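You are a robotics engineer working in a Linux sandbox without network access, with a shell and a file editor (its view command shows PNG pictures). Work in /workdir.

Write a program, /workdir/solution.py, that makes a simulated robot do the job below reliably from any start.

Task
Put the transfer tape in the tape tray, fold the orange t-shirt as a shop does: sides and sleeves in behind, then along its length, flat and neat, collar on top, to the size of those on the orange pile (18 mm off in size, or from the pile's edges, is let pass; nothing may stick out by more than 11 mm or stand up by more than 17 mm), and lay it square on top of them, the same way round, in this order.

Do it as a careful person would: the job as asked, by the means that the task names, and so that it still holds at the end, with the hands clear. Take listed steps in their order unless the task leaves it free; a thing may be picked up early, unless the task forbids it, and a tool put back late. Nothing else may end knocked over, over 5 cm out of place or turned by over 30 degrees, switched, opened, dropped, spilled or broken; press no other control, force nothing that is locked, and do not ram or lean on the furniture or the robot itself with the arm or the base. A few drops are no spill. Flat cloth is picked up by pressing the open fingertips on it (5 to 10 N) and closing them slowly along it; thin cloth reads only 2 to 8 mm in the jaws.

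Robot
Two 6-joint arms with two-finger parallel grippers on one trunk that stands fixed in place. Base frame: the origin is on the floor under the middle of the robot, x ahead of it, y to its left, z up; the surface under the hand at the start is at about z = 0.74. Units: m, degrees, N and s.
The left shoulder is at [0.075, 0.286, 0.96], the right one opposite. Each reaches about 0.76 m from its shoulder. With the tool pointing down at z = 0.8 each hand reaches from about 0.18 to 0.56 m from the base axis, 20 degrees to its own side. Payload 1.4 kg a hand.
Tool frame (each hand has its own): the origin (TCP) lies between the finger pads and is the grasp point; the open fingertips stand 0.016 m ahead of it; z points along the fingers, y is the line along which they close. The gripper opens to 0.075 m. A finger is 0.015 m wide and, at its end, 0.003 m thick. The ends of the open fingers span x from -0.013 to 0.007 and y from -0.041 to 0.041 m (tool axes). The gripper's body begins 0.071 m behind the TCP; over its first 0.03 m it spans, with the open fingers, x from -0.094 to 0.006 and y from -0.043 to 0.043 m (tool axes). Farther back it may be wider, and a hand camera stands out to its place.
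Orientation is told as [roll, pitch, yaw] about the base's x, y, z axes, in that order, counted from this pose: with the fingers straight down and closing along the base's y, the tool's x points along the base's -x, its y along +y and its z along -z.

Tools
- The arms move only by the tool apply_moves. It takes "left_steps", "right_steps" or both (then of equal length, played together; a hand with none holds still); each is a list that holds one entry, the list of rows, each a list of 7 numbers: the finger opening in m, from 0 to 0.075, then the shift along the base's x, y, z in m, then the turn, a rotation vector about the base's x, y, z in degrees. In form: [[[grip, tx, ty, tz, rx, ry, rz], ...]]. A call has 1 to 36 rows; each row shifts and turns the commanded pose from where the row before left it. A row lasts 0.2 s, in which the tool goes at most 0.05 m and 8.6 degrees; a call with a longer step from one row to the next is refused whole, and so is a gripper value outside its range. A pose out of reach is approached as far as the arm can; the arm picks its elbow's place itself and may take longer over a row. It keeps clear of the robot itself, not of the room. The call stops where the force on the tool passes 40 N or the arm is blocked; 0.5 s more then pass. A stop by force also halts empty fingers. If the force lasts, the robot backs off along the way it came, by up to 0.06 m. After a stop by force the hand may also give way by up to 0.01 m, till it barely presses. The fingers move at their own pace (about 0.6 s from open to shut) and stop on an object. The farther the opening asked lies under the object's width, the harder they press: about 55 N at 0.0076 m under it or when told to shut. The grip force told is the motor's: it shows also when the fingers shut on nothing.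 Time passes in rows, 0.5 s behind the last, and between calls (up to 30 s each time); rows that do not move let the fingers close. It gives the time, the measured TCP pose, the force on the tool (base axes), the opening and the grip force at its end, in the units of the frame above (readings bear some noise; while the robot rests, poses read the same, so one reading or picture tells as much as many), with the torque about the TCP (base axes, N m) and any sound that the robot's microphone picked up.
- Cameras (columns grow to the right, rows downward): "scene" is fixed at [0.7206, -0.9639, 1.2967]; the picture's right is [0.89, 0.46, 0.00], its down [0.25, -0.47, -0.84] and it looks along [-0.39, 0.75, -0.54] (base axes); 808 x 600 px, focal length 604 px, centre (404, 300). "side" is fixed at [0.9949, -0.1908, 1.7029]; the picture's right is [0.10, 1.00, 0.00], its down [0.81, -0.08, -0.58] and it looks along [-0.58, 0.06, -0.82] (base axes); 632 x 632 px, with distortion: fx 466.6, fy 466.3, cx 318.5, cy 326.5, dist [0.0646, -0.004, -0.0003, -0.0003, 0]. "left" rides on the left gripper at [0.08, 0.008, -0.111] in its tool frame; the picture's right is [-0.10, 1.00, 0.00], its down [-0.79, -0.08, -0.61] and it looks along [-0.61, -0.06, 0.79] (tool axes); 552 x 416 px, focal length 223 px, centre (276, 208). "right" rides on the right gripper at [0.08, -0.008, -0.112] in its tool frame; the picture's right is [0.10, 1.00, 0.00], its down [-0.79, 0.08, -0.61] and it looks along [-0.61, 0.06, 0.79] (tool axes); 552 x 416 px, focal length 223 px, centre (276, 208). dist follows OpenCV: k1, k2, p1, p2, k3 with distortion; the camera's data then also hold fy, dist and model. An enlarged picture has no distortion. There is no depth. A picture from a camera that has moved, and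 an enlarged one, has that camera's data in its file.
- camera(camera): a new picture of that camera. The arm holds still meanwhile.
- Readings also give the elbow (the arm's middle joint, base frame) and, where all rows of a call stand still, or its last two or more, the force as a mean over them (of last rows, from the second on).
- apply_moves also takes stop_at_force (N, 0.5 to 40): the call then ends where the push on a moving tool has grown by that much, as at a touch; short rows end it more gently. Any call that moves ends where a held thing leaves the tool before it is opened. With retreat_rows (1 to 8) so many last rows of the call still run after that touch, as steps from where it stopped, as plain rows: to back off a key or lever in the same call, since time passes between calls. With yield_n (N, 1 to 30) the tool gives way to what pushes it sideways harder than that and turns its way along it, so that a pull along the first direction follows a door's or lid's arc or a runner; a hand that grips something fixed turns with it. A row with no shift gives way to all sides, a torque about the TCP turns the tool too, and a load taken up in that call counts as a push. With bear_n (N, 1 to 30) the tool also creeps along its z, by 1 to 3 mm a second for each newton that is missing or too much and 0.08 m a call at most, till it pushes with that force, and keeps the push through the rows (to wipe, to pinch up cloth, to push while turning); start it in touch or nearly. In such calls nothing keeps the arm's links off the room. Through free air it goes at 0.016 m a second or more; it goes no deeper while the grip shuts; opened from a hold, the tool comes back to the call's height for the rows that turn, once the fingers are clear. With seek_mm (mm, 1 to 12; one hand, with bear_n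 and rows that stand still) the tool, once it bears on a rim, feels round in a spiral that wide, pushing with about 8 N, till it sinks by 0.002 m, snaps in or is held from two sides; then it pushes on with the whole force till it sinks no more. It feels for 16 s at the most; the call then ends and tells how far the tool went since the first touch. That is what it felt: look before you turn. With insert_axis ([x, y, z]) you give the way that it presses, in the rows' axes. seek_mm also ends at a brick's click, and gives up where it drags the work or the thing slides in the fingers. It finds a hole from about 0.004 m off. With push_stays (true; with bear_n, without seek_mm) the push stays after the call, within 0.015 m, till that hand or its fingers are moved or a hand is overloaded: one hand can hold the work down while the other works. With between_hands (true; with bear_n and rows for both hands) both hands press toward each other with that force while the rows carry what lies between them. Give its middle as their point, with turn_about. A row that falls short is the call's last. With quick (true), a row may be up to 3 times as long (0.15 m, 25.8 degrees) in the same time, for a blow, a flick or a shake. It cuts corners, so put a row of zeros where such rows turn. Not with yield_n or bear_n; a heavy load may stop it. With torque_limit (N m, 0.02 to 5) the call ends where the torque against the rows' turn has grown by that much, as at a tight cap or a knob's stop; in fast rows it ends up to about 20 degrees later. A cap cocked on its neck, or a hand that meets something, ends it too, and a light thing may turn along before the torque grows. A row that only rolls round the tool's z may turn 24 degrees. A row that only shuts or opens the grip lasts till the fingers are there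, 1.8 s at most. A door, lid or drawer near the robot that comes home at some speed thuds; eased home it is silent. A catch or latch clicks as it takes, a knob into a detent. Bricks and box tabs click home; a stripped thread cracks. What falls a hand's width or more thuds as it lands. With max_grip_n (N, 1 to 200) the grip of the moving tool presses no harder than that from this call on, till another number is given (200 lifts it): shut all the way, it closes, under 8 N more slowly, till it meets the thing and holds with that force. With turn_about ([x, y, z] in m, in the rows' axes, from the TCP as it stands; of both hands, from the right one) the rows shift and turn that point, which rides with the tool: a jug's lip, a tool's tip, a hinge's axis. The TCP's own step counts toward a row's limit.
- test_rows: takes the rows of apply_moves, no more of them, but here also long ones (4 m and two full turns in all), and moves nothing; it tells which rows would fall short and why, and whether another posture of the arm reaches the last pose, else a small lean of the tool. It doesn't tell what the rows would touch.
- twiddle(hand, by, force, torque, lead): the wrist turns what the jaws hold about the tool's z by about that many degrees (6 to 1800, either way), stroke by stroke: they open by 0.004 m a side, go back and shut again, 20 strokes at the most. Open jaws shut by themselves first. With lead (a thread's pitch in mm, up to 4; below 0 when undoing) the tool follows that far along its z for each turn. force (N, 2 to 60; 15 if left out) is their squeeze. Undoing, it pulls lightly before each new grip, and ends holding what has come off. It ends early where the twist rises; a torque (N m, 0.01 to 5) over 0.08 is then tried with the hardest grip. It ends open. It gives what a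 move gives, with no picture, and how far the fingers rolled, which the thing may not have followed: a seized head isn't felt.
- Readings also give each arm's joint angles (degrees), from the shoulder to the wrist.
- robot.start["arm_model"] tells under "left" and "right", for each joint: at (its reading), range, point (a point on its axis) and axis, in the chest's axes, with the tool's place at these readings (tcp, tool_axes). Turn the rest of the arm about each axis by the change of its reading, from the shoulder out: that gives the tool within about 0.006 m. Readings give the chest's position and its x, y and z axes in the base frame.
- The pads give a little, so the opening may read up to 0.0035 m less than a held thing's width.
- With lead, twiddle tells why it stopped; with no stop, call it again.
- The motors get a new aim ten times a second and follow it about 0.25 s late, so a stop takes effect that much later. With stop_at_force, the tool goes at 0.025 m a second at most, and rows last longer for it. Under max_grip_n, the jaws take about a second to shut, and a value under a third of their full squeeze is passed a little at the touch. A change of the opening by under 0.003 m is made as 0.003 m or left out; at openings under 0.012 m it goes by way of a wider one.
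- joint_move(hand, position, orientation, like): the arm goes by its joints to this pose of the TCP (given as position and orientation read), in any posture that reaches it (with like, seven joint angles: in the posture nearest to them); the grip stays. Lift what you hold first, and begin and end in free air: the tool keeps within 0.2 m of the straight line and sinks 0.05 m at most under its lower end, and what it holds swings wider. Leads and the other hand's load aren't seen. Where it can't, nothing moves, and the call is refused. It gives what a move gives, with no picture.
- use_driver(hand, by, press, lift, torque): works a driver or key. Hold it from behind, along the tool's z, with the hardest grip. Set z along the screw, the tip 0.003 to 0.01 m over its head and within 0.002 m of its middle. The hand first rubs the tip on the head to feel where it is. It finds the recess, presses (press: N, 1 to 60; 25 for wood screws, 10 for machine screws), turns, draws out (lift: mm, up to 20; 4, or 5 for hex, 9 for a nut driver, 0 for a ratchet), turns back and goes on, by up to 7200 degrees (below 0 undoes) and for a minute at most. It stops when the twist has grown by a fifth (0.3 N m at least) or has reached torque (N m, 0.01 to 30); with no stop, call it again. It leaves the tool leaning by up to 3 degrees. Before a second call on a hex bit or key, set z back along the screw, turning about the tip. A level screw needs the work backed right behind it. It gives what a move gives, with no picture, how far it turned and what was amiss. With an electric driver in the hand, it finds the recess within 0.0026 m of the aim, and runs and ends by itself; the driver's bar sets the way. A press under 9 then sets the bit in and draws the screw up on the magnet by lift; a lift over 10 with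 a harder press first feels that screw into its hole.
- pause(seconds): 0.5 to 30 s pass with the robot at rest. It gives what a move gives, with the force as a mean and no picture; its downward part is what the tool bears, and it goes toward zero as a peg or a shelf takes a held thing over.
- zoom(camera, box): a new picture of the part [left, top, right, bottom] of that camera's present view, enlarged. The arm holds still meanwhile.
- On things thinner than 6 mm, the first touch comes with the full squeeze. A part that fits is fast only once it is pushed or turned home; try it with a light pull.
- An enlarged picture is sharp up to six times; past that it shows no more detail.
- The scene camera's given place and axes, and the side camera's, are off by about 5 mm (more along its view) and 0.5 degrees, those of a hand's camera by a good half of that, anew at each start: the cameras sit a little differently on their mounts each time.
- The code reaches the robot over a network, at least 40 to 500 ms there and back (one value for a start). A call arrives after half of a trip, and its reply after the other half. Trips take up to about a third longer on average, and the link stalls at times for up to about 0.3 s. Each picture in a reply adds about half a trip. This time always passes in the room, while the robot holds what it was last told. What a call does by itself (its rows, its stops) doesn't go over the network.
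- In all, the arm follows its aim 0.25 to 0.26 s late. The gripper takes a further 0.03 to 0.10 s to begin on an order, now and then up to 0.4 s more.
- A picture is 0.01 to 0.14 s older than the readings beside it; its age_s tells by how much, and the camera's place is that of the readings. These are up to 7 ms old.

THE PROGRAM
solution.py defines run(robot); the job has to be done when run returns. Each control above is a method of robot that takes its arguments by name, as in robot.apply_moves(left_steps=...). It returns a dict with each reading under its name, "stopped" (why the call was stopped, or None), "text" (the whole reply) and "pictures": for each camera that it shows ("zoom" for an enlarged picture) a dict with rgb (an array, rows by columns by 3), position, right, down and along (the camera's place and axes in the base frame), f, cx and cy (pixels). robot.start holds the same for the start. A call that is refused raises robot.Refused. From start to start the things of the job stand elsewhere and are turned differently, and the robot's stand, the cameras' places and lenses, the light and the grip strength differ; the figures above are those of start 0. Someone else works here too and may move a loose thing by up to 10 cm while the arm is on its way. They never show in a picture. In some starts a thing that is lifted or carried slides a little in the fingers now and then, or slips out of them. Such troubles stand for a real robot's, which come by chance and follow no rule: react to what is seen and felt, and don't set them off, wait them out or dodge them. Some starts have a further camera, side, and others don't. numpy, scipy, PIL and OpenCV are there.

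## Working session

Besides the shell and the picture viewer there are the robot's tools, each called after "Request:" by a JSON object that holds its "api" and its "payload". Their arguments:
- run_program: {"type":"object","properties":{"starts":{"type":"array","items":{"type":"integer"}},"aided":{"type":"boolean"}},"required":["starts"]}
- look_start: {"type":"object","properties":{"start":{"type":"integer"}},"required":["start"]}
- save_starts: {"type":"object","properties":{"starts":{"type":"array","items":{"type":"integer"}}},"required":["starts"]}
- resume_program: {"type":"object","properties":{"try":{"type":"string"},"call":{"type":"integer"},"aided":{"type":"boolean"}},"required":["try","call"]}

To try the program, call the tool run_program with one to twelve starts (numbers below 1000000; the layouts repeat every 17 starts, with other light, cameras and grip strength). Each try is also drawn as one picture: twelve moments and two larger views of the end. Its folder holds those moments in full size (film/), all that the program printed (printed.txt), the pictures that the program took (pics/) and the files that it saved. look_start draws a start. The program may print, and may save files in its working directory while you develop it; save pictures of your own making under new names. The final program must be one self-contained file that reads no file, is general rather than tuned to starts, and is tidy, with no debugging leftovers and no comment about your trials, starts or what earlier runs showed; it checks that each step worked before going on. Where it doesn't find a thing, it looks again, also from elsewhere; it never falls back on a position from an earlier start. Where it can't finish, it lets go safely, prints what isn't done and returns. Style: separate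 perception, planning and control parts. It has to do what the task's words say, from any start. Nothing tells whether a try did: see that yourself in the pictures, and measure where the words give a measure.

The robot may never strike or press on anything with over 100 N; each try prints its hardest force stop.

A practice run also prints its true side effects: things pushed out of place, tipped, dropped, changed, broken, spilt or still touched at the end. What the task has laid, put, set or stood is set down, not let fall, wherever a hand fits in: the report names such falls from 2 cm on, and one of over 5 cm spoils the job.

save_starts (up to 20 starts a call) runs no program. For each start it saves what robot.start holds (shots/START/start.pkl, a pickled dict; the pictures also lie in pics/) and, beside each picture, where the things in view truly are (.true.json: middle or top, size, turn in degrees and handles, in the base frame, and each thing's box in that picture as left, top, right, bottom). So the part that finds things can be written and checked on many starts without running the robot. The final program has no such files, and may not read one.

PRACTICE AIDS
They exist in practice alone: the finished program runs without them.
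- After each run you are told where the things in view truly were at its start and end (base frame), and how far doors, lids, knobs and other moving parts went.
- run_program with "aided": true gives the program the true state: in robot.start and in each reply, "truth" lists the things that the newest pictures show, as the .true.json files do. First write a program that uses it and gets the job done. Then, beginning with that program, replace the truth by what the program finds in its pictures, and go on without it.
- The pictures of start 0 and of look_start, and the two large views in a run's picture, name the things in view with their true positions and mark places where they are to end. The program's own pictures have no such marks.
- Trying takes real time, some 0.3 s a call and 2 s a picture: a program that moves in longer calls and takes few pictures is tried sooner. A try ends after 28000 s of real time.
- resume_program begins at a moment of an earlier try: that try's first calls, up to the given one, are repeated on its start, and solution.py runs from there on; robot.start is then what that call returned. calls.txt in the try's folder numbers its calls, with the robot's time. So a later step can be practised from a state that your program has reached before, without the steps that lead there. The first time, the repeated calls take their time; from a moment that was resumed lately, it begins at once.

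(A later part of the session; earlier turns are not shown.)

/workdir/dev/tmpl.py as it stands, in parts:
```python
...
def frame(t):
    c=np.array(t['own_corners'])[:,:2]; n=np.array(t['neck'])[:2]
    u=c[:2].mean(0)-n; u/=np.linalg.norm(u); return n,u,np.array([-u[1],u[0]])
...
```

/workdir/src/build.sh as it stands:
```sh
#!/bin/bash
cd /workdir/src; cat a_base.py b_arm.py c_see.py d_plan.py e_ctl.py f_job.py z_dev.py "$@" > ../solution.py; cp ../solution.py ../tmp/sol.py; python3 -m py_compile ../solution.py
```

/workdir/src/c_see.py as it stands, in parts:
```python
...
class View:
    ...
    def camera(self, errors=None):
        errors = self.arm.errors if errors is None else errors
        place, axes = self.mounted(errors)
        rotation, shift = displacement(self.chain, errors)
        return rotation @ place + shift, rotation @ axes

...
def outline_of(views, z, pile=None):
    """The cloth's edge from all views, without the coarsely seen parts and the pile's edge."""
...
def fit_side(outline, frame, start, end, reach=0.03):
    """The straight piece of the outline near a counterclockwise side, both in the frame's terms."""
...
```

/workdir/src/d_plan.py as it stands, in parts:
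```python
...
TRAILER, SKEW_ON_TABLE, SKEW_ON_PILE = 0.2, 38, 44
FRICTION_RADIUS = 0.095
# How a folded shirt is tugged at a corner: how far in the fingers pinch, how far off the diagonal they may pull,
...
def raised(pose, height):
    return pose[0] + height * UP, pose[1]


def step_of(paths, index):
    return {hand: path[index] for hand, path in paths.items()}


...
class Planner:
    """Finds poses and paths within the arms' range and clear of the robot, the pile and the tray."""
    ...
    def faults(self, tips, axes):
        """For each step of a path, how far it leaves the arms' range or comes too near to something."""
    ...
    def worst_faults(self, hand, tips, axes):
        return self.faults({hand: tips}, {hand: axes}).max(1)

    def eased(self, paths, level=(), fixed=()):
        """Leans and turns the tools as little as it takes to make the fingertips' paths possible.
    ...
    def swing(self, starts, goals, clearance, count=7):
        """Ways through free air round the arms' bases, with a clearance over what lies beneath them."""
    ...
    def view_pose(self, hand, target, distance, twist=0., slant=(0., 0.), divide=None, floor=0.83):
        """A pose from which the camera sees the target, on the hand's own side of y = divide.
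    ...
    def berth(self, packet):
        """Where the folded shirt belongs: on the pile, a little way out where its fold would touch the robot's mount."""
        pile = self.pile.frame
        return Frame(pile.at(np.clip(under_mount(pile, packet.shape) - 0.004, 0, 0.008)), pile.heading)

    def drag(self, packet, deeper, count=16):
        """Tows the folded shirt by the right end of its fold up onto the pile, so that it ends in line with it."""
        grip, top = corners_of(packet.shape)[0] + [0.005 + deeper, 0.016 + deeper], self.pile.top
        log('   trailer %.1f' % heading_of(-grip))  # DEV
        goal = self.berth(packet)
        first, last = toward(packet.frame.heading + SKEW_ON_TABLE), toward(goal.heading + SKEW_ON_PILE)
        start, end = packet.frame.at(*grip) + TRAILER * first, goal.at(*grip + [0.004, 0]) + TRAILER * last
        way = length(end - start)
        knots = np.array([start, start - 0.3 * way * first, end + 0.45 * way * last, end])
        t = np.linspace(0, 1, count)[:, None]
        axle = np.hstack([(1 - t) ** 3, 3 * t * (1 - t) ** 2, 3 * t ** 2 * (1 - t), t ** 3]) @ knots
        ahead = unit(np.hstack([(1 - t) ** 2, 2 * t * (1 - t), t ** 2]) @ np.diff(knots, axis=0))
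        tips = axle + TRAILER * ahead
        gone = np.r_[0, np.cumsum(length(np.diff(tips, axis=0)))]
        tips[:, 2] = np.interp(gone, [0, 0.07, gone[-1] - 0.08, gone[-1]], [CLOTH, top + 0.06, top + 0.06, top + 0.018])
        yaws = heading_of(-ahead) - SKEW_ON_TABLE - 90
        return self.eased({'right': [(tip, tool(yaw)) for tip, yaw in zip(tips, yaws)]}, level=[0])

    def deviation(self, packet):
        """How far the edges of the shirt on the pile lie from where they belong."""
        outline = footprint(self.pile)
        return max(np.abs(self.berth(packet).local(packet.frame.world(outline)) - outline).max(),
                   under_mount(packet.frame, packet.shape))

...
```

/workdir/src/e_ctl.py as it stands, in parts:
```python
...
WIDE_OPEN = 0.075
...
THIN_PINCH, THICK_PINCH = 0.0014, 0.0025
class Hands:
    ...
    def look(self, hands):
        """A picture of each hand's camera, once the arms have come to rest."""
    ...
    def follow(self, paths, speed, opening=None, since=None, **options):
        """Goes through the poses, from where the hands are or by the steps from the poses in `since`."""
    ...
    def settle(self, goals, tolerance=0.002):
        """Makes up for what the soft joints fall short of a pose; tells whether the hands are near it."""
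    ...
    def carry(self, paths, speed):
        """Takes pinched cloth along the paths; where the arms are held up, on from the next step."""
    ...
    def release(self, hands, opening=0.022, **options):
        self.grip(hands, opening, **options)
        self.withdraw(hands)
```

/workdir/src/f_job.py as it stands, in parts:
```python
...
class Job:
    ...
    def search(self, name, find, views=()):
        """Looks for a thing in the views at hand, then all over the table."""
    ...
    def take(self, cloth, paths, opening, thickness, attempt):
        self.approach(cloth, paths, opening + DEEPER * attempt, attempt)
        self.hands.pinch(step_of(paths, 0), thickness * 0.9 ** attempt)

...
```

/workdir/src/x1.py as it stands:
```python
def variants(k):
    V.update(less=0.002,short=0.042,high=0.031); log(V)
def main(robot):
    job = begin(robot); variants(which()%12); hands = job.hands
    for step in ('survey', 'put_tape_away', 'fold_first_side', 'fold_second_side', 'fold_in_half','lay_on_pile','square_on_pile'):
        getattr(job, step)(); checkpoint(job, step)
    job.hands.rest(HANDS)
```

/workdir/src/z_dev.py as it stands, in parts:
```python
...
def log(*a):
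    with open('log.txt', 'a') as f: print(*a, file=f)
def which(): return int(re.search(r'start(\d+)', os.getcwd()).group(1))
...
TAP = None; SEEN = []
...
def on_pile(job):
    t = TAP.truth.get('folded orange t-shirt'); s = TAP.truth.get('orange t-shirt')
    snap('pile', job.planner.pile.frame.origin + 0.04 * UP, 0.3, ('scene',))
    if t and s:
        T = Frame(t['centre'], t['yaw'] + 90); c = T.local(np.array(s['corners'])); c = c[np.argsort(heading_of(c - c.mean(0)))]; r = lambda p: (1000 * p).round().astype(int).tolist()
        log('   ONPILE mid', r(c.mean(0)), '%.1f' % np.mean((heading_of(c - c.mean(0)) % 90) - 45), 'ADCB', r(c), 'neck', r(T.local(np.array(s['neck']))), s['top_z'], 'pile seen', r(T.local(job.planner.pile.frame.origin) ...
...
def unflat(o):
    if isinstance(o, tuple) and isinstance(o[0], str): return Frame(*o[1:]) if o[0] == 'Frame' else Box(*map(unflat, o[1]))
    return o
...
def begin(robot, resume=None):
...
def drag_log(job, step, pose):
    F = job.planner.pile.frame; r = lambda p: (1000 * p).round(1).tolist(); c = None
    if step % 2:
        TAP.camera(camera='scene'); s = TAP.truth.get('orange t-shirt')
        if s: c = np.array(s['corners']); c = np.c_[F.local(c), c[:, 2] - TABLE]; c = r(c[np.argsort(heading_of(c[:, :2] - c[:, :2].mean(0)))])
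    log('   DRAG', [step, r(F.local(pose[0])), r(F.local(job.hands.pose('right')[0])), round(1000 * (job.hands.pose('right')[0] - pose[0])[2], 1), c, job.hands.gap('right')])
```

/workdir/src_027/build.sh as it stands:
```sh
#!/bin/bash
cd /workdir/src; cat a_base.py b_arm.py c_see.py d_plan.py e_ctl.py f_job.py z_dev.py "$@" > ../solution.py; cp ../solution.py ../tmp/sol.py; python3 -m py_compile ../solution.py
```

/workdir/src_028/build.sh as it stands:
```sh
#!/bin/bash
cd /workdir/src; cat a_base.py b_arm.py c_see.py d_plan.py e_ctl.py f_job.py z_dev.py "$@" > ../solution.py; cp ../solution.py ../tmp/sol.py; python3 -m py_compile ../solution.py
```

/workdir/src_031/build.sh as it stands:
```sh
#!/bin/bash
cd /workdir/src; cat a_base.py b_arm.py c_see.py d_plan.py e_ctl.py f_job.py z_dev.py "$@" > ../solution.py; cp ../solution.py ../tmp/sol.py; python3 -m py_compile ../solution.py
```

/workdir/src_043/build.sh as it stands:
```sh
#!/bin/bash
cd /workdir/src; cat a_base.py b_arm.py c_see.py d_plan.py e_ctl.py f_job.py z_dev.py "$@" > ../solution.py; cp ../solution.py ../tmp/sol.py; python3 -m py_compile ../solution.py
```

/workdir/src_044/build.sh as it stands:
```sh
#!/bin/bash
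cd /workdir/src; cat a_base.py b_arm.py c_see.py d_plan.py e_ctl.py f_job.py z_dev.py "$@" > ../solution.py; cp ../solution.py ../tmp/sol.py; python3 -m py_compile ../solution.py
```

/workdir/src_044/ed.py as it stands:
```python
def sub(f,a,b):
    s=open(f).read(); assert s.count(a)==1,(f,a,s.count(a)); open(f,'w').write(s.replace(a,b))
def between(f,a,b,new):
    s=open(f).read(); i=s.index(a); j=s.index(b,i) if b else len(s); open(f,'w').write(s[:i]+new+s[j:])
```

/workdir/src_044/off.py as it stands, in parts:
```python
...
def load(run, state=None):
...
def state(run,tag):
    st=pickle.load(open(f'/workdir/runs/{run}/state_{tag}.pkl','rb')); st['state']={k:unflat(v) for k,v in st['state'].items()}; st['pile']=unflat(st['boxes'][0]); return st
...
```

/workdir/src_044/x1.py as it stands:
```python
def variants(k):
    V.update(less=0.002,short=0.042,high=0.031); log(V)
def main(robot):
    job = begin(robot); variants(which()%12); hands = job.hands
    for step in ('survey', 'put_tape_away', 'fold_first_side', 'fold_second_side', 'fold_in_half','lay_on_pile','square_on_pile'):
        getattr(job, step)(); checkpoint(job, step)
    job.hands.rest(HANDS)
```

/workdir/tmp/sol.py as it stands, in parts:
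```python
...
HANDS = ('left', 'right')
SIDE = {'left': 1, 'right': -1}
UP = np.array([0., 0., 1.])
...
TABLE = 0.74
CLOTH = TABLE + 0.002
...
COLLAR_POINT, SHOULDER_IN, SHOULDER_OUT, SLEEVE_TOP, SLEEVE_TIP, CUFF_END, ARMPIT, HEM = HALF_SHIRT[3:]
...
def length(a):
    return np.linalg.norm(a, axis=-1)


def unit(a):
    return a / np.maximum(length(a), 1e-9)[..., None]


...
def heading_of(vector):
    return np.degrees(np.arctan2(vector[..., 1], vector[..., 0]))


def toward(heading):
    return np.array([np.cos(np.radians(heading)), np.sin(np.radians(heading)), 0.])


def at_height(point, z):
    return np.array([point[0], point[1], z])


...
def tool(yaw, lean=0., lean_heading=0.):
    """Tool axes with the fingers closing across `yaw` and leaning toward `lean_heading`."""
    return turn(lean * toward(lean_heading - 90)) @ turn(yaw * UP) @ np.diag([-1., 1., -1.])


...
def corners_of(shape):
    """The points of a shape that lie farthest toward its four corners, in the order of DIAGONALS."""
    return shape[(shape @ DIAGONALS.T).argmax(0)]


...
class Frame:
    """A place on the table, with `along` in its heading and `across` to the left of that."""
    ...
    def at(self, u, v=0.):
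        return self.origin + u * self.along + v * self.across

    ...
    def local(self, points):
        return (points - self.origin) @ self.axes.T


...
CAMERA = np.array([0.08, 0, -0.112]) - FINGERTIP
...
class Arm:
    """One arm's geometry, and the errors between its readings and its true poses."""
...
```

```bash
cd /workdir; cat > tmp/w5.py <<'EOF'
import sys; sys.path.insert(0,'/workdir/src')
from off import *
sol.log=lambda *a:0
num=lambda s:[float(x) for x in re.findall(r'-?\d+\.?\d*(?:e-?\d+)?',s)]
R=[]
for d in sorted(glob.glob('/workdir/runs/049_start*')):
    run=d.split('/')[-1]; st=state(run,'lay_on_pile'); arms={h:Arm(np.array([0.06,0.3*SIDE[h],0.96])) for h in HANDS}
    for h in HANDS: arms[h].errors=st['errors'][h]
    P=Planner(arms); P.pile=st['pile']; P.tray=unflat(st['boxes'][1]); pk=st['state']['packet']; F=P.pile.frame
    H=F.local(np.array([t for t,_ in P.drag(pk,0)['right']]))
    L=open(d+'/log.txt').read().split('\n'); D=[eval(l.split('DRAG')[1]) for l in L if 'DRAG' in l]
    assert np.abs(H[6:]*1000-[s[1] for s in D]).max()<6,run
    H[6:]=np.array([s[2] for s in D])/1000; hem={}
    for s in D:
        if s[4]:
            c=np.array(s[4]); c=np.roll(c,-length(c[:,:2]-s[2]).argmin(),0)[:,:2]; hem[s[0]]=heading_of(c[2]-c[1])-90
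    o=num([l for l in L if 'ONPILE' in l][0]); hem[15]=o[2]-o[-1]
    R.append((run[-3:],H,pk.frame.heading-F.heading,hem))
pickle.dump(R,open('/workdir/tmp/drags.pkl','wb'))
EOF
python3 tmp/w5.py; cat > tmp/w6.py <<'EOF'
import pickle,numpy as np
from scipy.optimize import least_squares
np.set_printoptions(precision=1,suppress=True,linewidth=220)
R=pickle.load(open('/workdir/tmp/drags.pkl','rb'))
def tow(H,h,skew,Ls,scale=1):
    out=[h]
    for a,b in zip(H,H[1:]):
        L=scale*np.interp(np.linalg.norm((a+b)/2-H[-1]),[0,0.15,0.3],Ls); v=(b-a)/4
        for _ in range(4): p=np.radians(h+skew); h+=np.degrees((np.sin(p)*v[0]-np.cos(p)*v[1])/L)
        out.append(h)
    return np.array(out)
if __name__=='__main__':
  for mode in ('const','two','three'):
   for per in ('skew','scale'):
    def Ls(x): return [x[1]]*3 if mode=='const' else [x[1],x[2],x[2]] if mode=='two' else x[1:4]
    def pred(r,x,d): return tow(r[1],r[2],x[0]+(d if per=='skew' else 0),np.array(Ls(x))/100,1-(d/30 if per=='scale' else 0))
    def res(x): return np.concatenate([pred(r,x,d)[list(r[3])]-list(r[3].values()) for r,d in zip(R,x[4:])]+[x[4:]/4,(x[1:4]-17)/100])
    f=least_squares(res,np.r_[42,17,17,17,np.zeros(len(R))]); x=f.x
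    print(mode,per,x[:4],'rms %.2f'%np.sqrt(np.mean(f.fun[:5*len(R)]**2)),'mean by step',f.fun[:5*len(R)].reshape(-1,5).mean(0),'d',x[4:])
    print('     open loop',np.std([pred(r,x,0)[-1]-r[3][15] for r in R]).round(2),end=' ')
    for ks in ([7],[9],[11],[13],[9,11],[7,9,11]):
        e=[]
        for r in R:
            d=least_squares(lambda d:np.r_[pred(r,x,d[0])[ks]-[r[3][k] for k in ks],d/5],[0.]).x[0]; e.append(pred(r,x,d)[-1]-r[3][15])
        print(ks,np.std(e).round(2),end=' ')
    print(np.array(e))
EOF
python3 tmp/w6.py
```

```text
const skew [37.2 13.  17.  17. ] rms 2.57 mean by step [-1.5  0.6  3.5  0.7 -3.3] d [-2.  -0.4 -1.  -0.9 -6.6  4.3  1.1 -0.3 -2.   4.   7.5 -3.8]
     open loop 3.31 [7] 2.34 [9] 2.54 [11] 1.59 [13] 1.78 [9, 11] 2.05 [7, 9, 11] 2.1 [ -3.3  -5.9  -3.8  -4.7  -2.6  -1.8  -4.9  -4.4  -4.7  -2.9 -10.4  -4. ]
const scale [37.  13.4 17.  17. ] rms 2.96 mean by step [-1.4  0.6  3.4  0.5 -3.3] d [-1.5  0.7 -0.3 -0.3 -9.   7.6  2.9  1.  -2.2  7.4  7.7 -4.3]
     open loop 3.33 [7] 4.32 [9] 4.0 [11] 2.07 [13] 1.88 [9, 11] 2.74 [7, 9, 11] 3.12 [ -3.9  -7.2  -4.5  -5.2  -2.5  -2.4  -6.4  -5.8  -5.   -3.6 -14.7  -4.3]
two skew [33.6 21.3  9.1 17. ] rms 1.39 mean by step [-0.5 -0.6  0.7  0.1  0.2] d [-1.7  0.1 -1.  -0.7 -6.2  3.8  1.1 -0.2 -1.9  3.7  6.6 -3.6]
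     open loop 3.25 [7] 2.64 [9] 2.4 [11] 1.17 [13] 1.62 [9, 11] 1.69 [7, 9, 11] 1.96 [ 1.5 -1.2  1.  -0.6  1.6  3.6 -0.3  0.2  0.2  1.6 -4.8  0.7]
two scale [32.2 21.4  8.7 17. ] rms 1.91 mean by step [-0.1 -0.6  0.3 -0.   0.2] d [ -1.5   1.9  -0.1  -0.2 -10.1   8.3   3.4   1.2  -2.4   8.3   8.   -4.9]
     open loop 3.23 [7] 4.45 [9] 2.93 [11] 1.34 [13] 1.71 [9, 11] 1.96 [7, 9, 11] 2.45 [ 2.2 -1.3  1.2 -0.2  2.2  3.6 -0.7  0.   0.8  1.5 -6.5  1.4]
three skew [36.3 27.7  8.7 14.1] rms 1.24 mean by step [-0.7  0.3  0.2 -0.3  0.4] d [-1.9 -0.1 -0.9 -1.  -6.5  4.4  1.  -0.1 -2.   3.8  7.1 -3.8]
     open loop 3.36 [7] 2.0 [9] 2.12 [11] 1.13 [13] 1.62 [9, 11] 1.52 [7, 9, 11] 1.59 [ 2.  -0.9  0.7 -0.7  1.8  2.6 -0.1  0.2  0.2  1.3 -3.7  1.1]
three scale [38.  32.4  9.  17.9] rms 1.90 mean by step [-1.1  0.6  0.1 -0.5  0.4] d [-1.5  1.1 -0.  -1.1 -8.7  7.5  2.6  1.2 -2.2  6.5  7.4 -4.1]
     open loop 3.49 [7] 4.2 [9] 3.65 [11] 1.33 [13] 1.63 [9, 11] 2.03 [7, 9, 11] 2.23 [ 2.8 -1.   0.6 -0.3  2.6  1.7 -0.5 -0.4  0.7  0.6 -6.   2. ]
```

```bash
cd /workdir/src; cat > /tmp/e2.py <<'EOF'
from ed import *
between('d_plan.py','    def drag(self, packet','    def deviation','''    def drag(self, packet, deeper, turned=0.):
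        """Tows the folded shirt by the right end of its fold up onto the pile, so that it ends in line with it.

        Gives the path and the frame that the shirt should have at the step MIDWAY.
        From there on the path swerves to make up for the angle by which the shirt is turned from that frame.
        """
        grip, top = corners_of(packet.shape)[0] + [0.005 + deeper, 0.016 + deeper], self.pile.top
        goal = self.berth(packet)
        first, last = toward(packet.frame.heading + SKEW_ON_TABLE), toward(goal.heading + SKEW_ON_PILE)
        start, end = packet.frame.at(*grip) + TRAILER * first, goal.at(*grip + [0.003, 0]) + TRAILER * last
        way = length(end - start)
        knots = np.array([start, start - 0.3 * way * first, end + 0.45 * way * last, end])
        t = np.linspace(0, 1, 16)[:, None]
        axle = np.hstack([(1 - t) ** 3, 3 * t * (1 - t) ** 2, 3 * t ** 2 * (1 - t), t ** 3]) @ knots
        ahead = unit(np.hstack([(1 - t) ** 2, 2 * t * (1 - t), t ** 2]) @ np.diff(knots, axis=0))
        tips, headings = axle + TRAILER * ahead, heading_of(-ahead) - SKEW_ON_TABLE
        gone = np.r_[0, np.cumsum(length(np.diff(tips, axis=0)))]
        midway = Frame(Frame(tips[MIDWAY], headings[MIDWAY] - LAG_MIDWAY).at(*-grip), headings[MIDWAY] - LAG_MIDWAY)
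        swerve = np.clip(SWERVE * turned, -0.025, 0.04) * unit(np.cross(UP, tips[-1] - tips[MIDWAY]))
        tips[MIDWAY:] += np.sin(np.linspace(0, np.pi, len(tips) - MIDWAY))[:, None] * swerve
        tips[:, 2] = np.interp(gone, [0, 0.07, gone[-1] - 0.08, gone[-1]], [CLOTH, top + 0.06, top + 0.06, top + 0.018])
        return self.eased({'right': [(tip, tool(heading - 90)) for tip, heading in zip(tips, headings)]}, level=[0]), midway

''')
sub('d_plan.py',"FRICTION_RADIUS = 0.095","""# The step of that way at which it is checked, the angle that it lags behind a trailer there, and the swerve per degree.
MIDWAY, LAG_MIDWAY, SWERVE = 11, 0, 0.01
FRICTION_RADIUS = 0.095""")
EOF
python3 - <<'EOF'
import sys; sys.path.insert(0,'/workdir/src'); exec(open('/tmp/e2.py').read())
EOF
./build.sh x1.py; cd ..; cat > tmp/w7.py <<'EOF'
import sys; sys.path.insert(0,'/workdir/src')
from off import *
sol.log=lambda *a:0
R={r[0]:r for r in pickle.load(open('/workdir/tmp/drags.pkl','rb'))}; X=[]
for d in sorted(glob.glob('/workdir/runs/049_start*')):
    run=d.split('/')[-1]; st=state(run,'lay_on_pile'); arms={h:Arm(np.array([0.06,0.3*SIDE[h],0.96])) for h in HANDS}
    for h in HANDS: arms[h].errors=st['errors'][h]
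    P=Planner(arms); P.pile=st['pile']; P.tray=unflat(st['boxes'][1]); pk=st['state']['packet']; F=P.pile.frame
    paths,mid=P.drag(pk,0); r=R[run[-3:]]; e=r[3][11]-(mid.heading-F.heading); X.append([e,r[3][15]]); f=[P.last[0]]
    for t in (-9,9): P.drag(pk,0,t); f.append(P.last[0])
    tip,axes=P.view_pose('left',at_height(mid.at(0.11,0.02),TABLE),0.42,0,(35,10),pk.frame.origin[1]-0.02)
    cam=tip+axes@CAMERA; A=axes@np.array([[-0.10,1,0],[-0.79,-0.08,-0.61],[-0.61,-0.06,0.79]]).T
    px=[(np.array([276,208])+223*(q[:2]/q[2])).round() for p in (mid.at(0.11,-0.1),mid.at(0.11,0.1)) for q in [(p-cam)@A]]
    print(run[-3:],'e %.1f final %.1f'%tuple(X[-1]),'faults',np.round(f,1),'cam',cam.round(2),'target',mid.at(.11,.02)[:2].round(2),'fault %.1f'%P.worst_faults('left',tip[None],axes[None])[0],px,'both %.1f'%P.faults({'left':np.tile(tip,(16,1)),'right':np.array([t for t,_ in paths['right']])},{'left':np.tile(axes,(16,1,1)),'right':np.array([a for _,a in paths['right']])})[:,-14:].max())
X=np.array(X); p=np.polyfit(*X.T,1); print(p,(np.polyval(p,X[:,0])-X[:,1]).round(1),(np.polyval(p,X[:,0])-X[:,1]).std())
EOF
python3 tmp/w7.py
```

```text
379 e -7.2 final 1.5 faults [0. 0. 0.] cam [0.34 0.12 0.98] target [ 0.45 -0.21] fault 0.0 [array([293., 158.]), array([272.,  86.])] both 0.0
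380 e -8.9 final 1.8 faults [0. 0. 0.] cam [ 0.33 -0.    0.95] target [ 0.49 -0.33] fault 0.0 [array([300., 152.]), array([264.,  94.])] both 0.0
381 e -8.8 final 1.5 faults [0. 0. 0.] cam [ 0.38 -0.01  0.94] target [ 0.47 -0.36] fault 0.0 [array([293., 153.]), array([271.,  92.])] both 0.0
382 e -9.6 final 2.9 faults [0. 0. 0.] cam [0.36 0.08 1.06] target [ 0.48 -0.18] fault 0.0 [array([239., 129.]), array([322., 116.])] both 0.0
383 e -4.6 final 6.0 faults [0. 0. 0.] cam [0.41 0.06 1.06] target [ 0.53 -0.18] fault 0.0 [array([239., 113.]), array([321., 131.])] both 0.0
384 e -14.4 final -5.3 faults [0. 0. 0.] cam [0.36 0.06 0.94] target [ 0.48 -0.3 ] fault 0.0 [array([280., 150.]), array([286.,  95.])] both 0.0
385 e -10.2 final -0.6 faults [0. 0. 0.] cam [0.31 0.08 1.01] target [ 0.46 -0.21] fault 0.0 [array([260., 151.]), array([306.,  94.])] both 0.0
386 e -9.7 final 0.9 faults [0. 0. 0.] cam [0.43 0.02 0.94] target [ 0.57 -0.32] fault 0.0 [array([281., 150.]), array([285.,  94.])] both 0.0
387 e -7.9 final 2.6 faults [0. 0. 0.] cam [ 0.43 -0.    0.94] target [ 0.56 -0.35] fault 0.0 [array([284., 151.]), array([281.,  94.])] both 0.0
388 e -12.9 final -3.2 faults [0. 0. 0.] cam [0.36 0.16 1.06] target [ 0.41 -0.11] fault 0.0 [array([271., 172.]), array([294.,  74.])] both 0.0
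389 e -18.1 final -7.0 faults [0. 0. 0.] cam [ 0.38 -0.02  0.91] target [ 0.58 -0.35] fault 0.0 [array([278., 146.]), array([288., 100.])] both 0.0
390 e -6.2 final 3.5 faults [0. 0. 0.] cam [0.38 0.02 0.94] target [ 0.49 -0.33] fault 0.0 [array([276., 149.]), array([290.,  96.])] both 0.0
[ 0.9841 10.1071] [ 1.5 -0.5 -0.  -2.2 -0.4  1.3  0.7 -0.3 -0.3  0.6 -0.7  0.5] 0.9564211548572964
```

```bash
cd /workdir/src; sed -i 's/MIDWAY, LAG_MIDWAY, SWERVE = 11, 0, 0.01/MIDWAY, LAG_MIDWAY, SWERVE = 11, 9.5, 0.01/; s/np.clip(SWERVE \* turned, -0.025, 0.04)/np.clip(SWERVE * turned, -0.045, 0.025)/' d_plan.py; ./build.sh x1.py; cd ..; cat > tmp/w8.py <<'EOF'
import sys; sys.path.insert(0,'/workdir/src')
from off import *
import w6
sol.log=lambda *a:0
for d in sorted(glob.glob('/workdir/runs/049_start*'))+sorted(glob.glob('/workdir/runs/043_start*'))[8:]:
    run=d.split('/')[-1]; st=state(run,'lay_on_pile'); arms={h:Arm(np.array([0.06,0.3*SIDE[h],0.96])) for h in HANDS}
    for h in HANDS: arms[h].errors=st['errors'][h]
    P=Planner(arms); P.pile=st['pile']; P.tray=unflat(st['boxes'][1]); pk=st['state']['packet']; F=P.pile.frame
    paths,mid=P.drag(pk,0); out=[]
    for spot,dist,tw,sl in (((0.16,0.12),0.42,0,(25,-15)),((0.16,0.12),0.42,60,(25,-15)),((0.16,0.12),0.42,-60,(25,-15))):
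        tip,axes=P.view_pose('left',at_height(mid.at(*spot),TABLE),dist,tw,sl,pk.frame.origin[1]-0.02,0.87)
        cam=tip+axes@CAMERA; A=axes@np.array([[-0.10,1,0],[-0.79,-0.08,-0.61],[-0.61,-0.06,0.79]]).T
        px=[(np.array([276,208])+223*(q[:2]/q[2])).astype(int).tolist() for p in (mid.at(0.1,-0.1),mid.at(0.1,0.1)) for q in [(p-cam)@A]]
        out.append('%s z%.2f f%.0f %s'%(str(mid.local(cam).round(2)),cam[2]-TABLE,P.worst_faults('left',tip[None],axes[None])[0],str(px).replace(' ','')))
    print(run[-3:],*out,sep=' | ')
for t in (-4.5,-3,-1.5,0,1.5,2.5):
    H=F.local(np.array([p for p,_ in P.drag(pk,0,t)[0]['right']]))[11:]; print(t,[w6.tow(H,17,sk,Ls)[-1].round(1) for sk,Ls in ((33.7,[.16]*3),(38.8,[.2]*3),(46.8,[.26]*3),(36.3,[.277,.087,.14]))])
EOF
python3 tmp/w8.py
```

```text
379 | [0.1 0.3] z0.35 f0 [[193,143],[253,97]] | [0.1 0.3] z0.35 f0 [[185,86],[268,84]] | [0.2 0.4] z0.29 f0 [[319,176],[270,154]]
380 | [0.1 0.5] z0.26 f0 [[262,179],[250,133]] | [0.  0.3] z0.33 f0 [[191,79],[269,83]] | [0.2 0.4] z0.27 f0 [[326,162],[278,155]]
381 | [0.1 0.4] z0.26 f0 [[244,177],[247,128]] | [-0.   0.3] z0.31 f0 [[186,82],[266,85]] | [0.2 0.4] z0.29 f0 [[320,175],[271,154]]
382 | [0.  0.3] z0.34 f0 [[182,90],[265,85]] | [0.  0.3] z0.34 f0 [[182,90],[265,85]] | [0.1 0.5] z0.26 f0 [[300,183],[266,153]]
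383 | [-0.1  0.3] z0.31 f0 [[183,54],[273,83]] | [-0.1  0.3] z0.31 f0 [[183,54],[273,83]] | [0.1 0.4] z0.27 f0 [[284,189],[258,148]]
384 | [-0.   0.3] z0.34 f0 [[204,23],[287,81]] | [-0.   0.3] z0.34 f0 [[204,23],[287,81]] | [0.1 0.4] z0.26 f0 [[296,186],[264,153]]
385 | [0.  0.3] z0.34 f0 [[181,87],[266,85]] | [0.  0.3] z0.34 f0 [[181,87],[266,85]] | [0.1 0.5] z0.26 f0 [[298,184],[265,153]]
386 | [-0.   0.4] z0.22 f0 [[223,166],[246,123]] | [-0.1  0.3] z0.26 f0 [[184,77],[263,88]] | [0.1 0.5] z0.26 f0 [[298,184],[265,153]]
387 | [0.  0.5] z0.22 f0 [[230,167],[246,125]] | [-0.1  0.4] z0.26 f0 [[188,85],[261,89]] | [0.1 0.5] z0.26 f0 [[303,180],[267,153]]
388 | [0.1 0.3] z0.37 f0 [[186,128],[257,92]] | [0.1 0.3] z0.37 f0 [[186,128],[257,92]] | [0.2 0.4] z0.29 f0 [[325,171],[273,154]]
389 | [-0.   0.4] z0.22 f0 [[225,166],[246,124]] | [-0.1  0.3] z0.26 f0 [[185,79],[263,88]] | [0.1 0.5] z0.26 f0 [[300,183],[265,153]]
390 | [-0.   0.3] z0.32 f0 [[192,41],[279,81]] | [-0.   0.3] z0.32 f0 [[192,41],[279,81]] | [0.1 0.4] z0.26 f0 [[292,189],[263,152]]
356 | [-0.   0.3] z0.32 f0 [[192,43],[278,81]] | [-0.   0.3] z0.32 f0 [[192,43],[278,81]] | [0.1 0.4] z0.26 f0 [[293,189],[263,153]]
357 | [0.  0.5] z0.22 f0 [[236,168],[247,126]] | [-0.   0.3] z0.30 f0 [[200,39],[279,81]] | [0.1 0.5] z0.25 f0 [[290,188],[263,152]]
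360 | [0.  0.3] z0.34 f0 [[185,102],[262,87]] | [0.  0.3] z0.34 f0 [[185,102],[262,87]] | [0.1 0.5] z0.23 f0 [[303,180],[270,156]]
361 | [-0.   0.3] z0.29 f0 [[183,97],[260,89]] | [-0.   0.3] z0.29 f0 [[183,97],[260,89]] | [0.1 0.5] z0.23 f0 [[303,180],[270,156]]
-4.5 [np.float64(5.7), np.float64(3.9), np.float64(2.5), np.float64(-1.3)]
-3 [np.float64(3.8), np.float64(2.5), np.float64(1.6), np.float64(-1.0)]
-1.5 [np.float64(1.8), np.float64(1.1), np.float64(0.7), np.float64(-0.6)]
0 [np.float64(-0.3), np.float64(-0.3), np.float64(-0.2), np.float64(-0.3)]
1.5 [np.float64(-2.3), np.float64(-1.7), np.float64(-1.1), np.float64(-0.1)]
2.5 [np.float64(-3.6), np.float64(-2.6), np.float64(-1.7), np.float64(-0.1)]
```

```bash
cd /workdir/src; cat > x7.py <<'EOF'
def next_variant():
    q = open('/workdir/tmp/queue').read().split('\n'); open('/workdir/tmp/queue', 'w').write('\n'.join(q[1:])); log('VARIANT', q[0]); return eval('dict(%s)' % q[0])
def main(robot):
    P = dict(sw=0, k=11, end=0, up=0, late=0); P.update(next_variant())
    job = begin(robot, '/workdir/runs/049_start%d/state_lay_on_pile.pkl' % which()); hands = job.hands; hands.reply = TAP.pause(seconds=0.5); hands.opening = dict.fromkeys(HANDS, WIDE_OPEN)
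    pl = job.planner; packet = job.packet; paths, mid = pl.drag(packet, 0); F = pl.pile.frame
    tips = np.array([t for t, _ in paths['right']]); k = P['k']; s = np.linspace(0, 1, 16 - k)[:, None]
    tips[k:] += np.sin(np.pi * s) * P['sw'] * unit(np.cross(UP, tips[-1] - tips[k])) + s * P['end'] * toward(F.heading - 50) + np.sin(np.pi * s) * P['up'] * UP
    paths = pl.eased({'right': [(t, a) for t, (_, a) in zip(tips, paths['right'])]}, level=[0])
    hands.swing({'left': pl.view_pose('left', at_height(mid.at(0.14, 0.02), TABLE), 0.44, -60, (25, -15), packet.frame.origin[1] - 0.02, 0.87)}, WIDE_OPEN)
    job.take(packet, paths, 0.05, THICK_PINCH, 1e-9)
    hands.carry(step_of(paths, slice(6)), 0.09)
    for step, pose in enumerate(paths['right'][6:]):
        hands.follow({'right': [pose]}, 0.09); drag_log(job, step + 6, pose)
        if step + 6 == 11:
            v = hands.look(['left'])
            try: log('HEM', heading_of(fit_side(outline_of(v, CLOTH + 0.004, pl.pile), mid, (0.1, -0.09), (0.1, 0.09), 0.06).normal))
            except Trouble as e: log('HEM', e)
    hands.settle(step_of(paths, -1)); hands.release(['right'], 0.03)
    hands.follow({'right': [raised(hands.pose('right'), 0.05)]}, 0.2); TAP.camera(camera='right'); on_pile(job)
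EOF
./build.sh x7.py; cd ..; printf 'sw=-0.04\nsw=0\nsw=-0.05,k=8\nend=0.018\nsw=0.03\n' > tmp/queue; python3 - <<'EOF'
import pickle
for s in (384,383,389):
    seen=pickle.load(open(f'/workdir/runs/049_start{s}/seen.pkl','rb')); st=pickle.load(open(f'/workdir/runs/049_start{s}/state_lay_on_pile.pkl','rb'))
    print(s,st['calls'],[(x[0],x[1]) for x in seen if x[0]<st['calls']][-6:])
EOF
sed -n '236,250p' runs/049_start384/calls.txt | cut -c1-150
```

```text
384 275 [(228, 'right'), (237, 'right'), (240, 'right'), (243, 'right'), (246, 'right'), (249, 'right')]
383 292 [(243, 'right'), (253, 'right'), (256, 'right'), (260, 'right'), (263, 'right'), (267, 'right')]
389 276 [(227, 'right'), (237, 'right'), (240, 'right'), (243, 'right'), (246, 'right'), (249, 'right')]
236 323.7 s pause
237 323.8 s camera
238 326.5 s apply_moves
239 327.6 s pause
240 327.7 s camera
241 330.4 s apply_moves
242 331.5 s pause
243 331.6 s camera
244 334.0 s apply_moves
245 335.1 s pause
246 335.2 s camera
247 337.5 s apply_moves
248 338.6 s pause
249 338.7 s camera
250 339.8 s apply_moves
```

Request:
{"api": "resume_program", "payload": {"try": "runs/049_start384", "call": 246, "aided": true}}

```text
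start 384: the program ran to its end; ended at 379 s after 35 calls; force stops 0; side effects: none; picture: runs/050_start384/film.png
truly, at the start (base frame, m): transfer tape middle [0.537, -0.424, 0.75], turned -27.0 degrees; tape tray top [0.5, 0.4, 0.744], turned -90.0 degrees; orange t-shirt middle [0.416, 0.002, 0.742], its own corners (two of the hem, then the upper outer ends) [[0.653, -0.209, 0.742], [0.695, 0.153, 0.743], [0.322, 0.289, 0.743], [0.259, -0.256, 0.743]], the middle of its top edge [0.194, 0.028, 0.742], 100% lying open; folded orange t-shirt middle [0.291, -0.441, 0.771], turned -93.0 degrees; folded orange t-shirt middle [0.289, -0.453, 0.75], turned -96.0 degrees; tape tray middle [0.5, 0.4, 0.754], turned -90.0 degrees
truly, at the end (base frame, m): transfer tape middle [0.499, 0.4, 0.754], turned 79.0 degrees; tape tray top [0.5, 0.4, 0.744], turned -90.0 degrees; orange t-shirt middle [0.272, -0.429, 0.793], its own corners (two of the hem, then the upper outer ends) [[0.407, -0.402, 0.795], [0.405, -0.47, 0.798], [0.266, -0.415, 0.795], [0.252, -0.45, 0.791]], the middle of its top edge [0.379, -0.443, 0.788], 29% lying open; folded orange t-shirt middle [0.291, -0.441, 0.771], turned -93.0 degrees; folded orange t-shirt middle [0.288, -0.453, 0.75], turned -96.0 degrees; mailer leaflet middle [0.821, 0.08, 0.873], turned 90.0 degrees
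```

Request:
{"api": "resume_program", "payload": {"try": "runs/049_start384", "call": 246, "aided": true}}

```text
start 384: the program ran to its end; ended at 380 s after 36 calls; force stops 0; side effects: none; picture: runs/051_start384/film.png
truly, at the start (base frame, m): transfer tape middle [0.537, -0.424, 0.75], turned -27.0 degrees; tape tray top [0.5, 0.4, 0.744], turned -90.0 degrees; orange t-shirt middle [0.416, 0.002, 0.742], its own corners (two of the hem, then the upper outer ends) [[0.653, -0.209, 0.742], [0.695, 0.153, 0.743], [0.322, 0.289, 0.743], [0.259, -0.256, 0.743]], the middle of its top edge [0.194, 0.028, 0.742], 100% lying open; folded orange t-shirt middle [0.291, -0.441, 0.771], turned -93.0 degrees; folded orange t-shirt middle [0.289, -0.453, 0.75], turned -96.0 degrees; tape tray middle [0.5, 0.4, 0.754], turned -90.0 degrees
truly, at the end (base frame, m): transfer tape middle [0.499, 0.4, 0.754], turned 79.0 degrees; tape tray top [0.5, 0.4, 0.744], turned -90.0 degrees; orange t-shirt middle [0.288, -0.449, 0.792], its own corners (two of the hem, then the upper outer ends) [[0.426, -0.443, 0.787], [0.414, -0.51, 0.792], [0.284, -0.434, 0.795], [0.266, -0.466, 0.791]], the middle of its top edge [0.394, -0.477, 0.789], 29% lying open; folded orange t-shirt middle [0.291, -0.441, 0.771], turned -94.0 degrees; folded orange t-shirt middle [0.289, -0.453, 0.75], turned -96.0 degrees; mailer leaflet middle [0.821, 0.08, 0.873], turned 90.0 degrees
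```

Request:
{"api": "resume_program", "payload": {"try": "runs/049_start384", "call": 246, "aided": true}}

```text
start 384: the program ran to its end; ended at 384 s after 35 calls; force stops 0; side effects: camp tee is still touched; picture: runs/052_start384/film.png
truly, at the start (base frame, m): transfer tape middle [0.537, -0.424, 0.75], turned -27.0 degrees; tape tray top [0.5, 0.4, 0.744], turned -90.0 degrees; orange t-shirt middle [0.416, 0.002, 0.742], its own corners (two of the hem, then the upper outer ends) [[0.653, -0.209, 0.742], [0.695, 0.153, 0.743], [0.322, 0.289, 0.743], [0.259, -0.256, 0.743]], the middle of its top edge [0.194, 0.028, 0.742], 100% lying open; folded orange t-shirt middle [0.291, -0.441, 0.771], turned -93.0 degrees; folded orange t-shirt middle [0.289, -0.453, 0.75], turned -96.0 degrees; tape tray middle [0.5, 0.4, 0.754], turned -90.0 degrees
truly, at the end (base frame, m): transfer tape middle [0.499, 0.4, 0.754], turned 79.0 degrees; tape tray top [0.5, 0.4, 0.744], turned -90.0 degrees; orange t-shirt middle [0.263, -0.419, 0.792], its own corners (two of the hem, then the upper outer ends) [[0.394, -0.375, 0.794], [0.4, -0.445, 0.799], [0.256, -0.405, 0.795], [0.246, -0.441, 0.792]], the middle of its top edge [0.37, -0.422, 0.792], 29% lying open; folded orange t-shirt middle [0.291, -0.441, 0.771], turned -93.0 degrees; folded orange t-shirt middle [0.289, -0.453, 0.75], turned -96.0 degrees; mailer leaflet middle [0.821, 0.08, 0.873], turned 90.0 degrees
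```

Request:
{"api": "resume_program", "payload": {"try": "runs/049_start384", "call": 246, "aided": true}}

```text
start 384: the program ran to its end; ended at 378 s after 34 calls; force stops 0; side effects: none; picture: runs/053_start384/film.png
truly, at the start (base frame, m): transfer tape middle [0.537, -0.424, 0.75], turned -27.0 degrees; tape tray top [0.5, 0.4, 0.744], turned -90.0 degrees; orange t-shirt middle [0.416, 0.002, 0.742], its own corners (two of the hem, then the upper outer ends) [[0.653, -0.209, 0.742], [0.695, 0.153, 0.743], [0.322, 0.289, 0.743], [0.259, -0.256, 0.743]], the middle of its top edge [0.194, 0.028, 0.742], 100% lying open; folded orange t-shirt middle [0.291, -0.441, 0.771], turned -93.0 degrees; folded orange t-shirt middle [0.289, -0.453, 0.75], turned -96.0 degrees; tape tray middle [0.5, 0.4, 0.754], turned -90.0 degrees
truly, at the end (base frame, m): transfer tape middle [0.499, 0.4, 0.754], turned 79.0 degrees; tape tray top [0.5, 0.4, 0.744], turned -90.0 degrees; orange t-shirt middle [0.292, -0.459, 0.792], its own corners (two of the hem, then the upper outer ends) [[0.429, -0.445, 0.785], [0.421, -0.515, 0.786], [0.286, -0.445, 0.795], [0.271, -0.478, 0.791]], the middle of its top edge [0.401, -0.478, 0.789], 28% lying open; folded orange t-shirt middle [0.291, -0.441, 0.771], turned -93.0 degrees; folded orange t-shirt middle [0.289, -0.453, 0.75], turned -96.0 degrees; mailer leaflet middle [0.821, 0.08, 0.873], turned 90.0 degrees
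```

```bash
cd /workdir; cat > tmp/w9.py <<'EOF'
import re,glob,sys,numpy as np
hd=lambda v:np.degrees(np.arctan2(v[1],v[0]))
for d in sorted(sum([glob.glob(f'/workdir/runs/{r}_*') for r in sys.argv[1:]],[])):
    L=open(d+'/log.txt').read().split('\n'); D=[eval(l.split('DRAG')[1]) for l in L if 'DRAG' in l]; hem=[]
    for s in D:
        if s[4]: c=np.array(s[4]); c=np.roll(c,-np.linalg.norm(c[:,:2]-s[2],axis=1).argmin(),0)[:,:2]; hem.append('%.1f'%(hd(c[2]-c[1])-90))
    print(d.split('/')[-1],*[l for l in L if re.search('VARIANT|HEM|Error|MISHAP|NOTE',l)],'hem',*hem); print(*[re.sub(', ',',',l) for l in L if 'ONPILE' in l],sep='\n')
EOF
python3 tmp/w9.py 050 051 052 053
```

```text
050_start384 VARIANT sw=-0.04 HEM -5.009442255627165 hem 39.1 28.1 12.5 -1.8 3.0
   ONPILE mid [-1,12] 3.6 ADCB [[-118,-101],[122,-79],[113,123],[-123,107]] neck [88,3] 0.818 pile seen [1,-7] -0.8
051_start384 VARIANT sw=0 HEM -6.012832051111334 hem 39.3 26.7 10.5 2.7 -4.4
   ONPILE mid [15,-8] -4.5 ADCB [[-115,-103],[125,-113],[141,82],[-91,103]] neck [105,-29] 0.817 pile seen [2,-7] 0.2
052_start384 VARIANT sw=-0.05,k=8 HEM -7.37461723829331 hem 40.8 27.8 11.7 9.5 11.7
   ONPILE mid [-11,23] 9.6 ADCB [[-116,-99],[124,-51],[88,139],[-140,103]] neck [78,23] 0.817 pile seen [1,-7] -0.8
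053_start384 VARIANT end=0.018 HEM -3.851363827806244 hem 41.4 28.2 13.4 6.2 -2.4
   ONPILE mid [19,-18] -1.5 ADCB [[-102,-117],[130,-115],[141,77],[-95,85]] neck [112,-31] 0.817 pile seen [1,-7] -0.8
```

```bash
cd /workdir; grep -l "left the tool" runs/0[3-4]*/log.txt | wc -l; grep -h "STOPPED" runs/0[2-4][0-9]*/log.txt | sed -E 's/[0-9]+/N/g' | sort | uniq -c | sort -rn | head; grep -H "MISHAP" runs/03[3-9]*/log.txt runs/04*/log.txt | sed -E 's/.*MISHAP//' | sort | uniq -c; python3 - <<'EOF'
import glob,re
num=lambda s:[float(x) for x in re.findall(r'-?\d+\.?\d*(?:e-?\d+)?',s)]
n=0
for f in sorted(glob.glob('/workdir/runs/0[3-4]*/log.txt')):
    L=open(f).read().split('\n'); lift=None; stage=''; slip='left the tool' in open(f).read()
    for l in L:
        if 'CHECKPOINT' in l: stage=l.split()[2]
        if l.startswith('   lift'): lift=eval(l[l.rindex('['):])
        if l.startswith('   carried') and lift:
            g=eval(l[l.rindex('['):]); n+=1
            if len(g)==len(lift) and any(a<0.65*b for a,b in zip(g,lift)): print(f[14:26],'after',stage,lift,g,'SLIPSTART' if slip else '')
print(n)
EOF
```

```text
6
      7    STOPPED N stopped in row N (right hand): the held thing left the tool; the commanded pose is now the measured one
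      3    STOPPED N stopped in row N (left hand): the held thing left the tool; the commanded pose is now the measured one
      1    STOPPED N stopped in row N (right hand): the arm was blocked; the commanded pose is now the measured one
      1    STOPPED N stopped in row N (left hand): the arm was blocked; the commanded pose is now the measured one
      1  a hand does not get to its place
     19  the cloth cannot be pinched up
      1  the cloth slipped from the fingers
031_start330 after fold_second_side [0.0016, 0.0025] [0.0, 0.0025] SLIPSTART
033_start337 after fold_first_side [0.0027, 0.0017] [0.0027, 0.0] SLIPSTART
043_start349 after put_tape_away [0.005, 0.0028] [0.0026, 0.0026] 
043_start353 after put_tape_away [0.0049, 0.0031] [0.0026, 0.0029] 
043_start354 after put_tape_away [0.0047, 0.0032] [0.0027, 0.003] 
043_start354 after put_tape_away [0.0047, 0.0032] [0.0025, 0.003] 
043_start356 after put_tape_away [0.0048, 0.0029] [0.0029, 0.0026] 
043_start360 after put_tape_away [0.0048, 0.0031] [0.0027, 0.0027] 
044_start362 after put_tape_away [0.0047, 0.0036] [0.0029, 0.0036] 
044_start362 after put_tape_away [0.0047, 0.0036] [0.0029, 0.0032] 
044_start363 after put_tape_away [0.0044, 0.0029] [0.0026, 0.0029] 
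044_start369 after put_tape_away [0.0046, 0.004] [0.004, 0.0026] 
049_start381 after put_tape_away [0.0048, 0.003] [0.003, 0.003] SLIPSTART
049_start381 after put_tape_away [0.0048, 0.003] [0.003, 0.003] SLIPSTART
049_start382 after put_tape_away [0.0046, 0.0027] [0.0029, 0.0027] 
049_start382 after put_tape_away [0.0046, 0.0027] [0.0027, 0.0025] 
049_start387 after put_tape_away [0.0048, 0.0029] [0.0026, 0.0026] 
540
```

```bash
cd /workdir; grep -l "left the tool" runs/0[3-4]*/log.txt; for r in 031_start330 033_start337; do echo == $r; grep -B4 -A6 "left the tool'" runs/$r/log.txt | cut -c1-210 | grep -v STOPPED; done;  grep -B6 -A8 "left the tool'" runs/049_start381/log.txt | cut -c1-160 | grep -v STOPPED
```

```text
runs/031_start324/log.txt
runs/031_start330/log.txt
runs/031_start334/log.txt
runs/033_start337/log.txt
runs/044_start368/log.txt
runs/049_start381/log.txt
== 031_start330
== 033_start337
```

```bash
cd /workdir; for r in 031_start324 031_start330 031_start334 033_start337 044_start368 049_start381; do echo == $r; grep -E "CHECKPOINT|STOPPED|MISHAP|   lift|carried" runs/$r/log.txt | grep -B2 -A3 STOPPED | cut -c1-110; done
```

```text
== 031_start324
== CHECKPOINT survey call 48 t=58 rt=54
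   STOPPED 62 stopped in row 5 (right hand): the held thing left the tool; the commanded pose is now the measu
== CHECKPOINT put_tape_away call 121 t=156 rt=247
   lift [-3.2  2.7  6.6] [-4.1 -2.   5.3] [0.0035, 0.0026]
   carried [ 1.6 -4.3 -4.5] [1.1 3.3 0.8] [0.0033, 0.0026]
== 031_start330
   lift [ 0.8  1.5 10.5] [-4.3  1.  12.8] [0.0016, 0.0025]
   carried [-0.5 -1.1  4.2] [ 1.6 -1.3  0.8] [0.0016, 0.0025]
   STOPPED 211 stopped in row 15 (left hand): the held thing left the tool; the commanded pose is now the meas
   carried [-0.  -0.4  4.4] [ 1.  -2.3  6.4] [0.0, 0.0025]
   MISHAP the cloth slipped from the fingers
== 031_start334
   carried [4.8 0.7 8.2] [ 2.8 -1.8  0.8] [0.003, 0.0026]
== CHECKPOINT fold_first_side call 133 t=174 rt=869
   STOPPED 157 stopped in row 2 (right hand): the held thing left the tool; the commanded pose is now the meas
   lift [-2.2  0.2 10.1] [-7.9 -1.5  7.6] [0.002, 0.0]
   MISHAP the cloth cannot be pinched up
   lift [-3.4  2.4 10.7] [-3.6  0.7 10.9] [0.0032, 0.0023]
== 033_start337
== CHECKPOINT fold_first_side call 133 t=166 rt=579
   lift [-3.3  1.9  9.8] [-2.8 -0.2  7.9] [0.0027, 0.0017]
   STOPPED 156 stopped in row 3 (right hand): the held thing left the tool; the commanded pose is now the meas
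   carried [95.7  0.4  5.5] [271.3   0.4  26.7] [0.0027, 0.0]
   MISHAP the cloth slipped from the fingers
   lift [-2.7  2.1  9.2] [-1.9  1.8  8.3] [0.0034, 0.0027]
== 044_start368
   carried [ 1.  -0.1  1.7] [-0.6 -3.1  6.4] [0.0034, 0.0032]
== CHECKPOINT fold_in_half call 217 t=296 rt=1020
   STOPPED 258 stopped in row 3 (right hand): the held thing left the tool; the commanded pose is now the meas
   lift [-3.   1.9 28.6] [0.0065]
   carried [4.1 2.1 1.8] [0.0065]
   carried [ 7.3 -1.1  7.1] [0.0063]
== 049_start381
== CHECKPOINT survey call 47 t=60 rt=56
   STOPPED 81 stopped in row 3 (left hand): the held thing left the tool; the commanded pose is now the measur
   STOPPED 82 stopped in row 1 (left hand): the held thing left the tool; the commanded pose is now the measur
== CHECKPOINT put_tape_away call 114 t=151 rt=173
   lift [-2.9  2.   5.5] [-2.8 -1.6  7.5] [0.0048, 0.003]
   carried [-1.  -2.8 -1.8] [ 1.1  5.2 -2.6] [0.003, 0.003]
```

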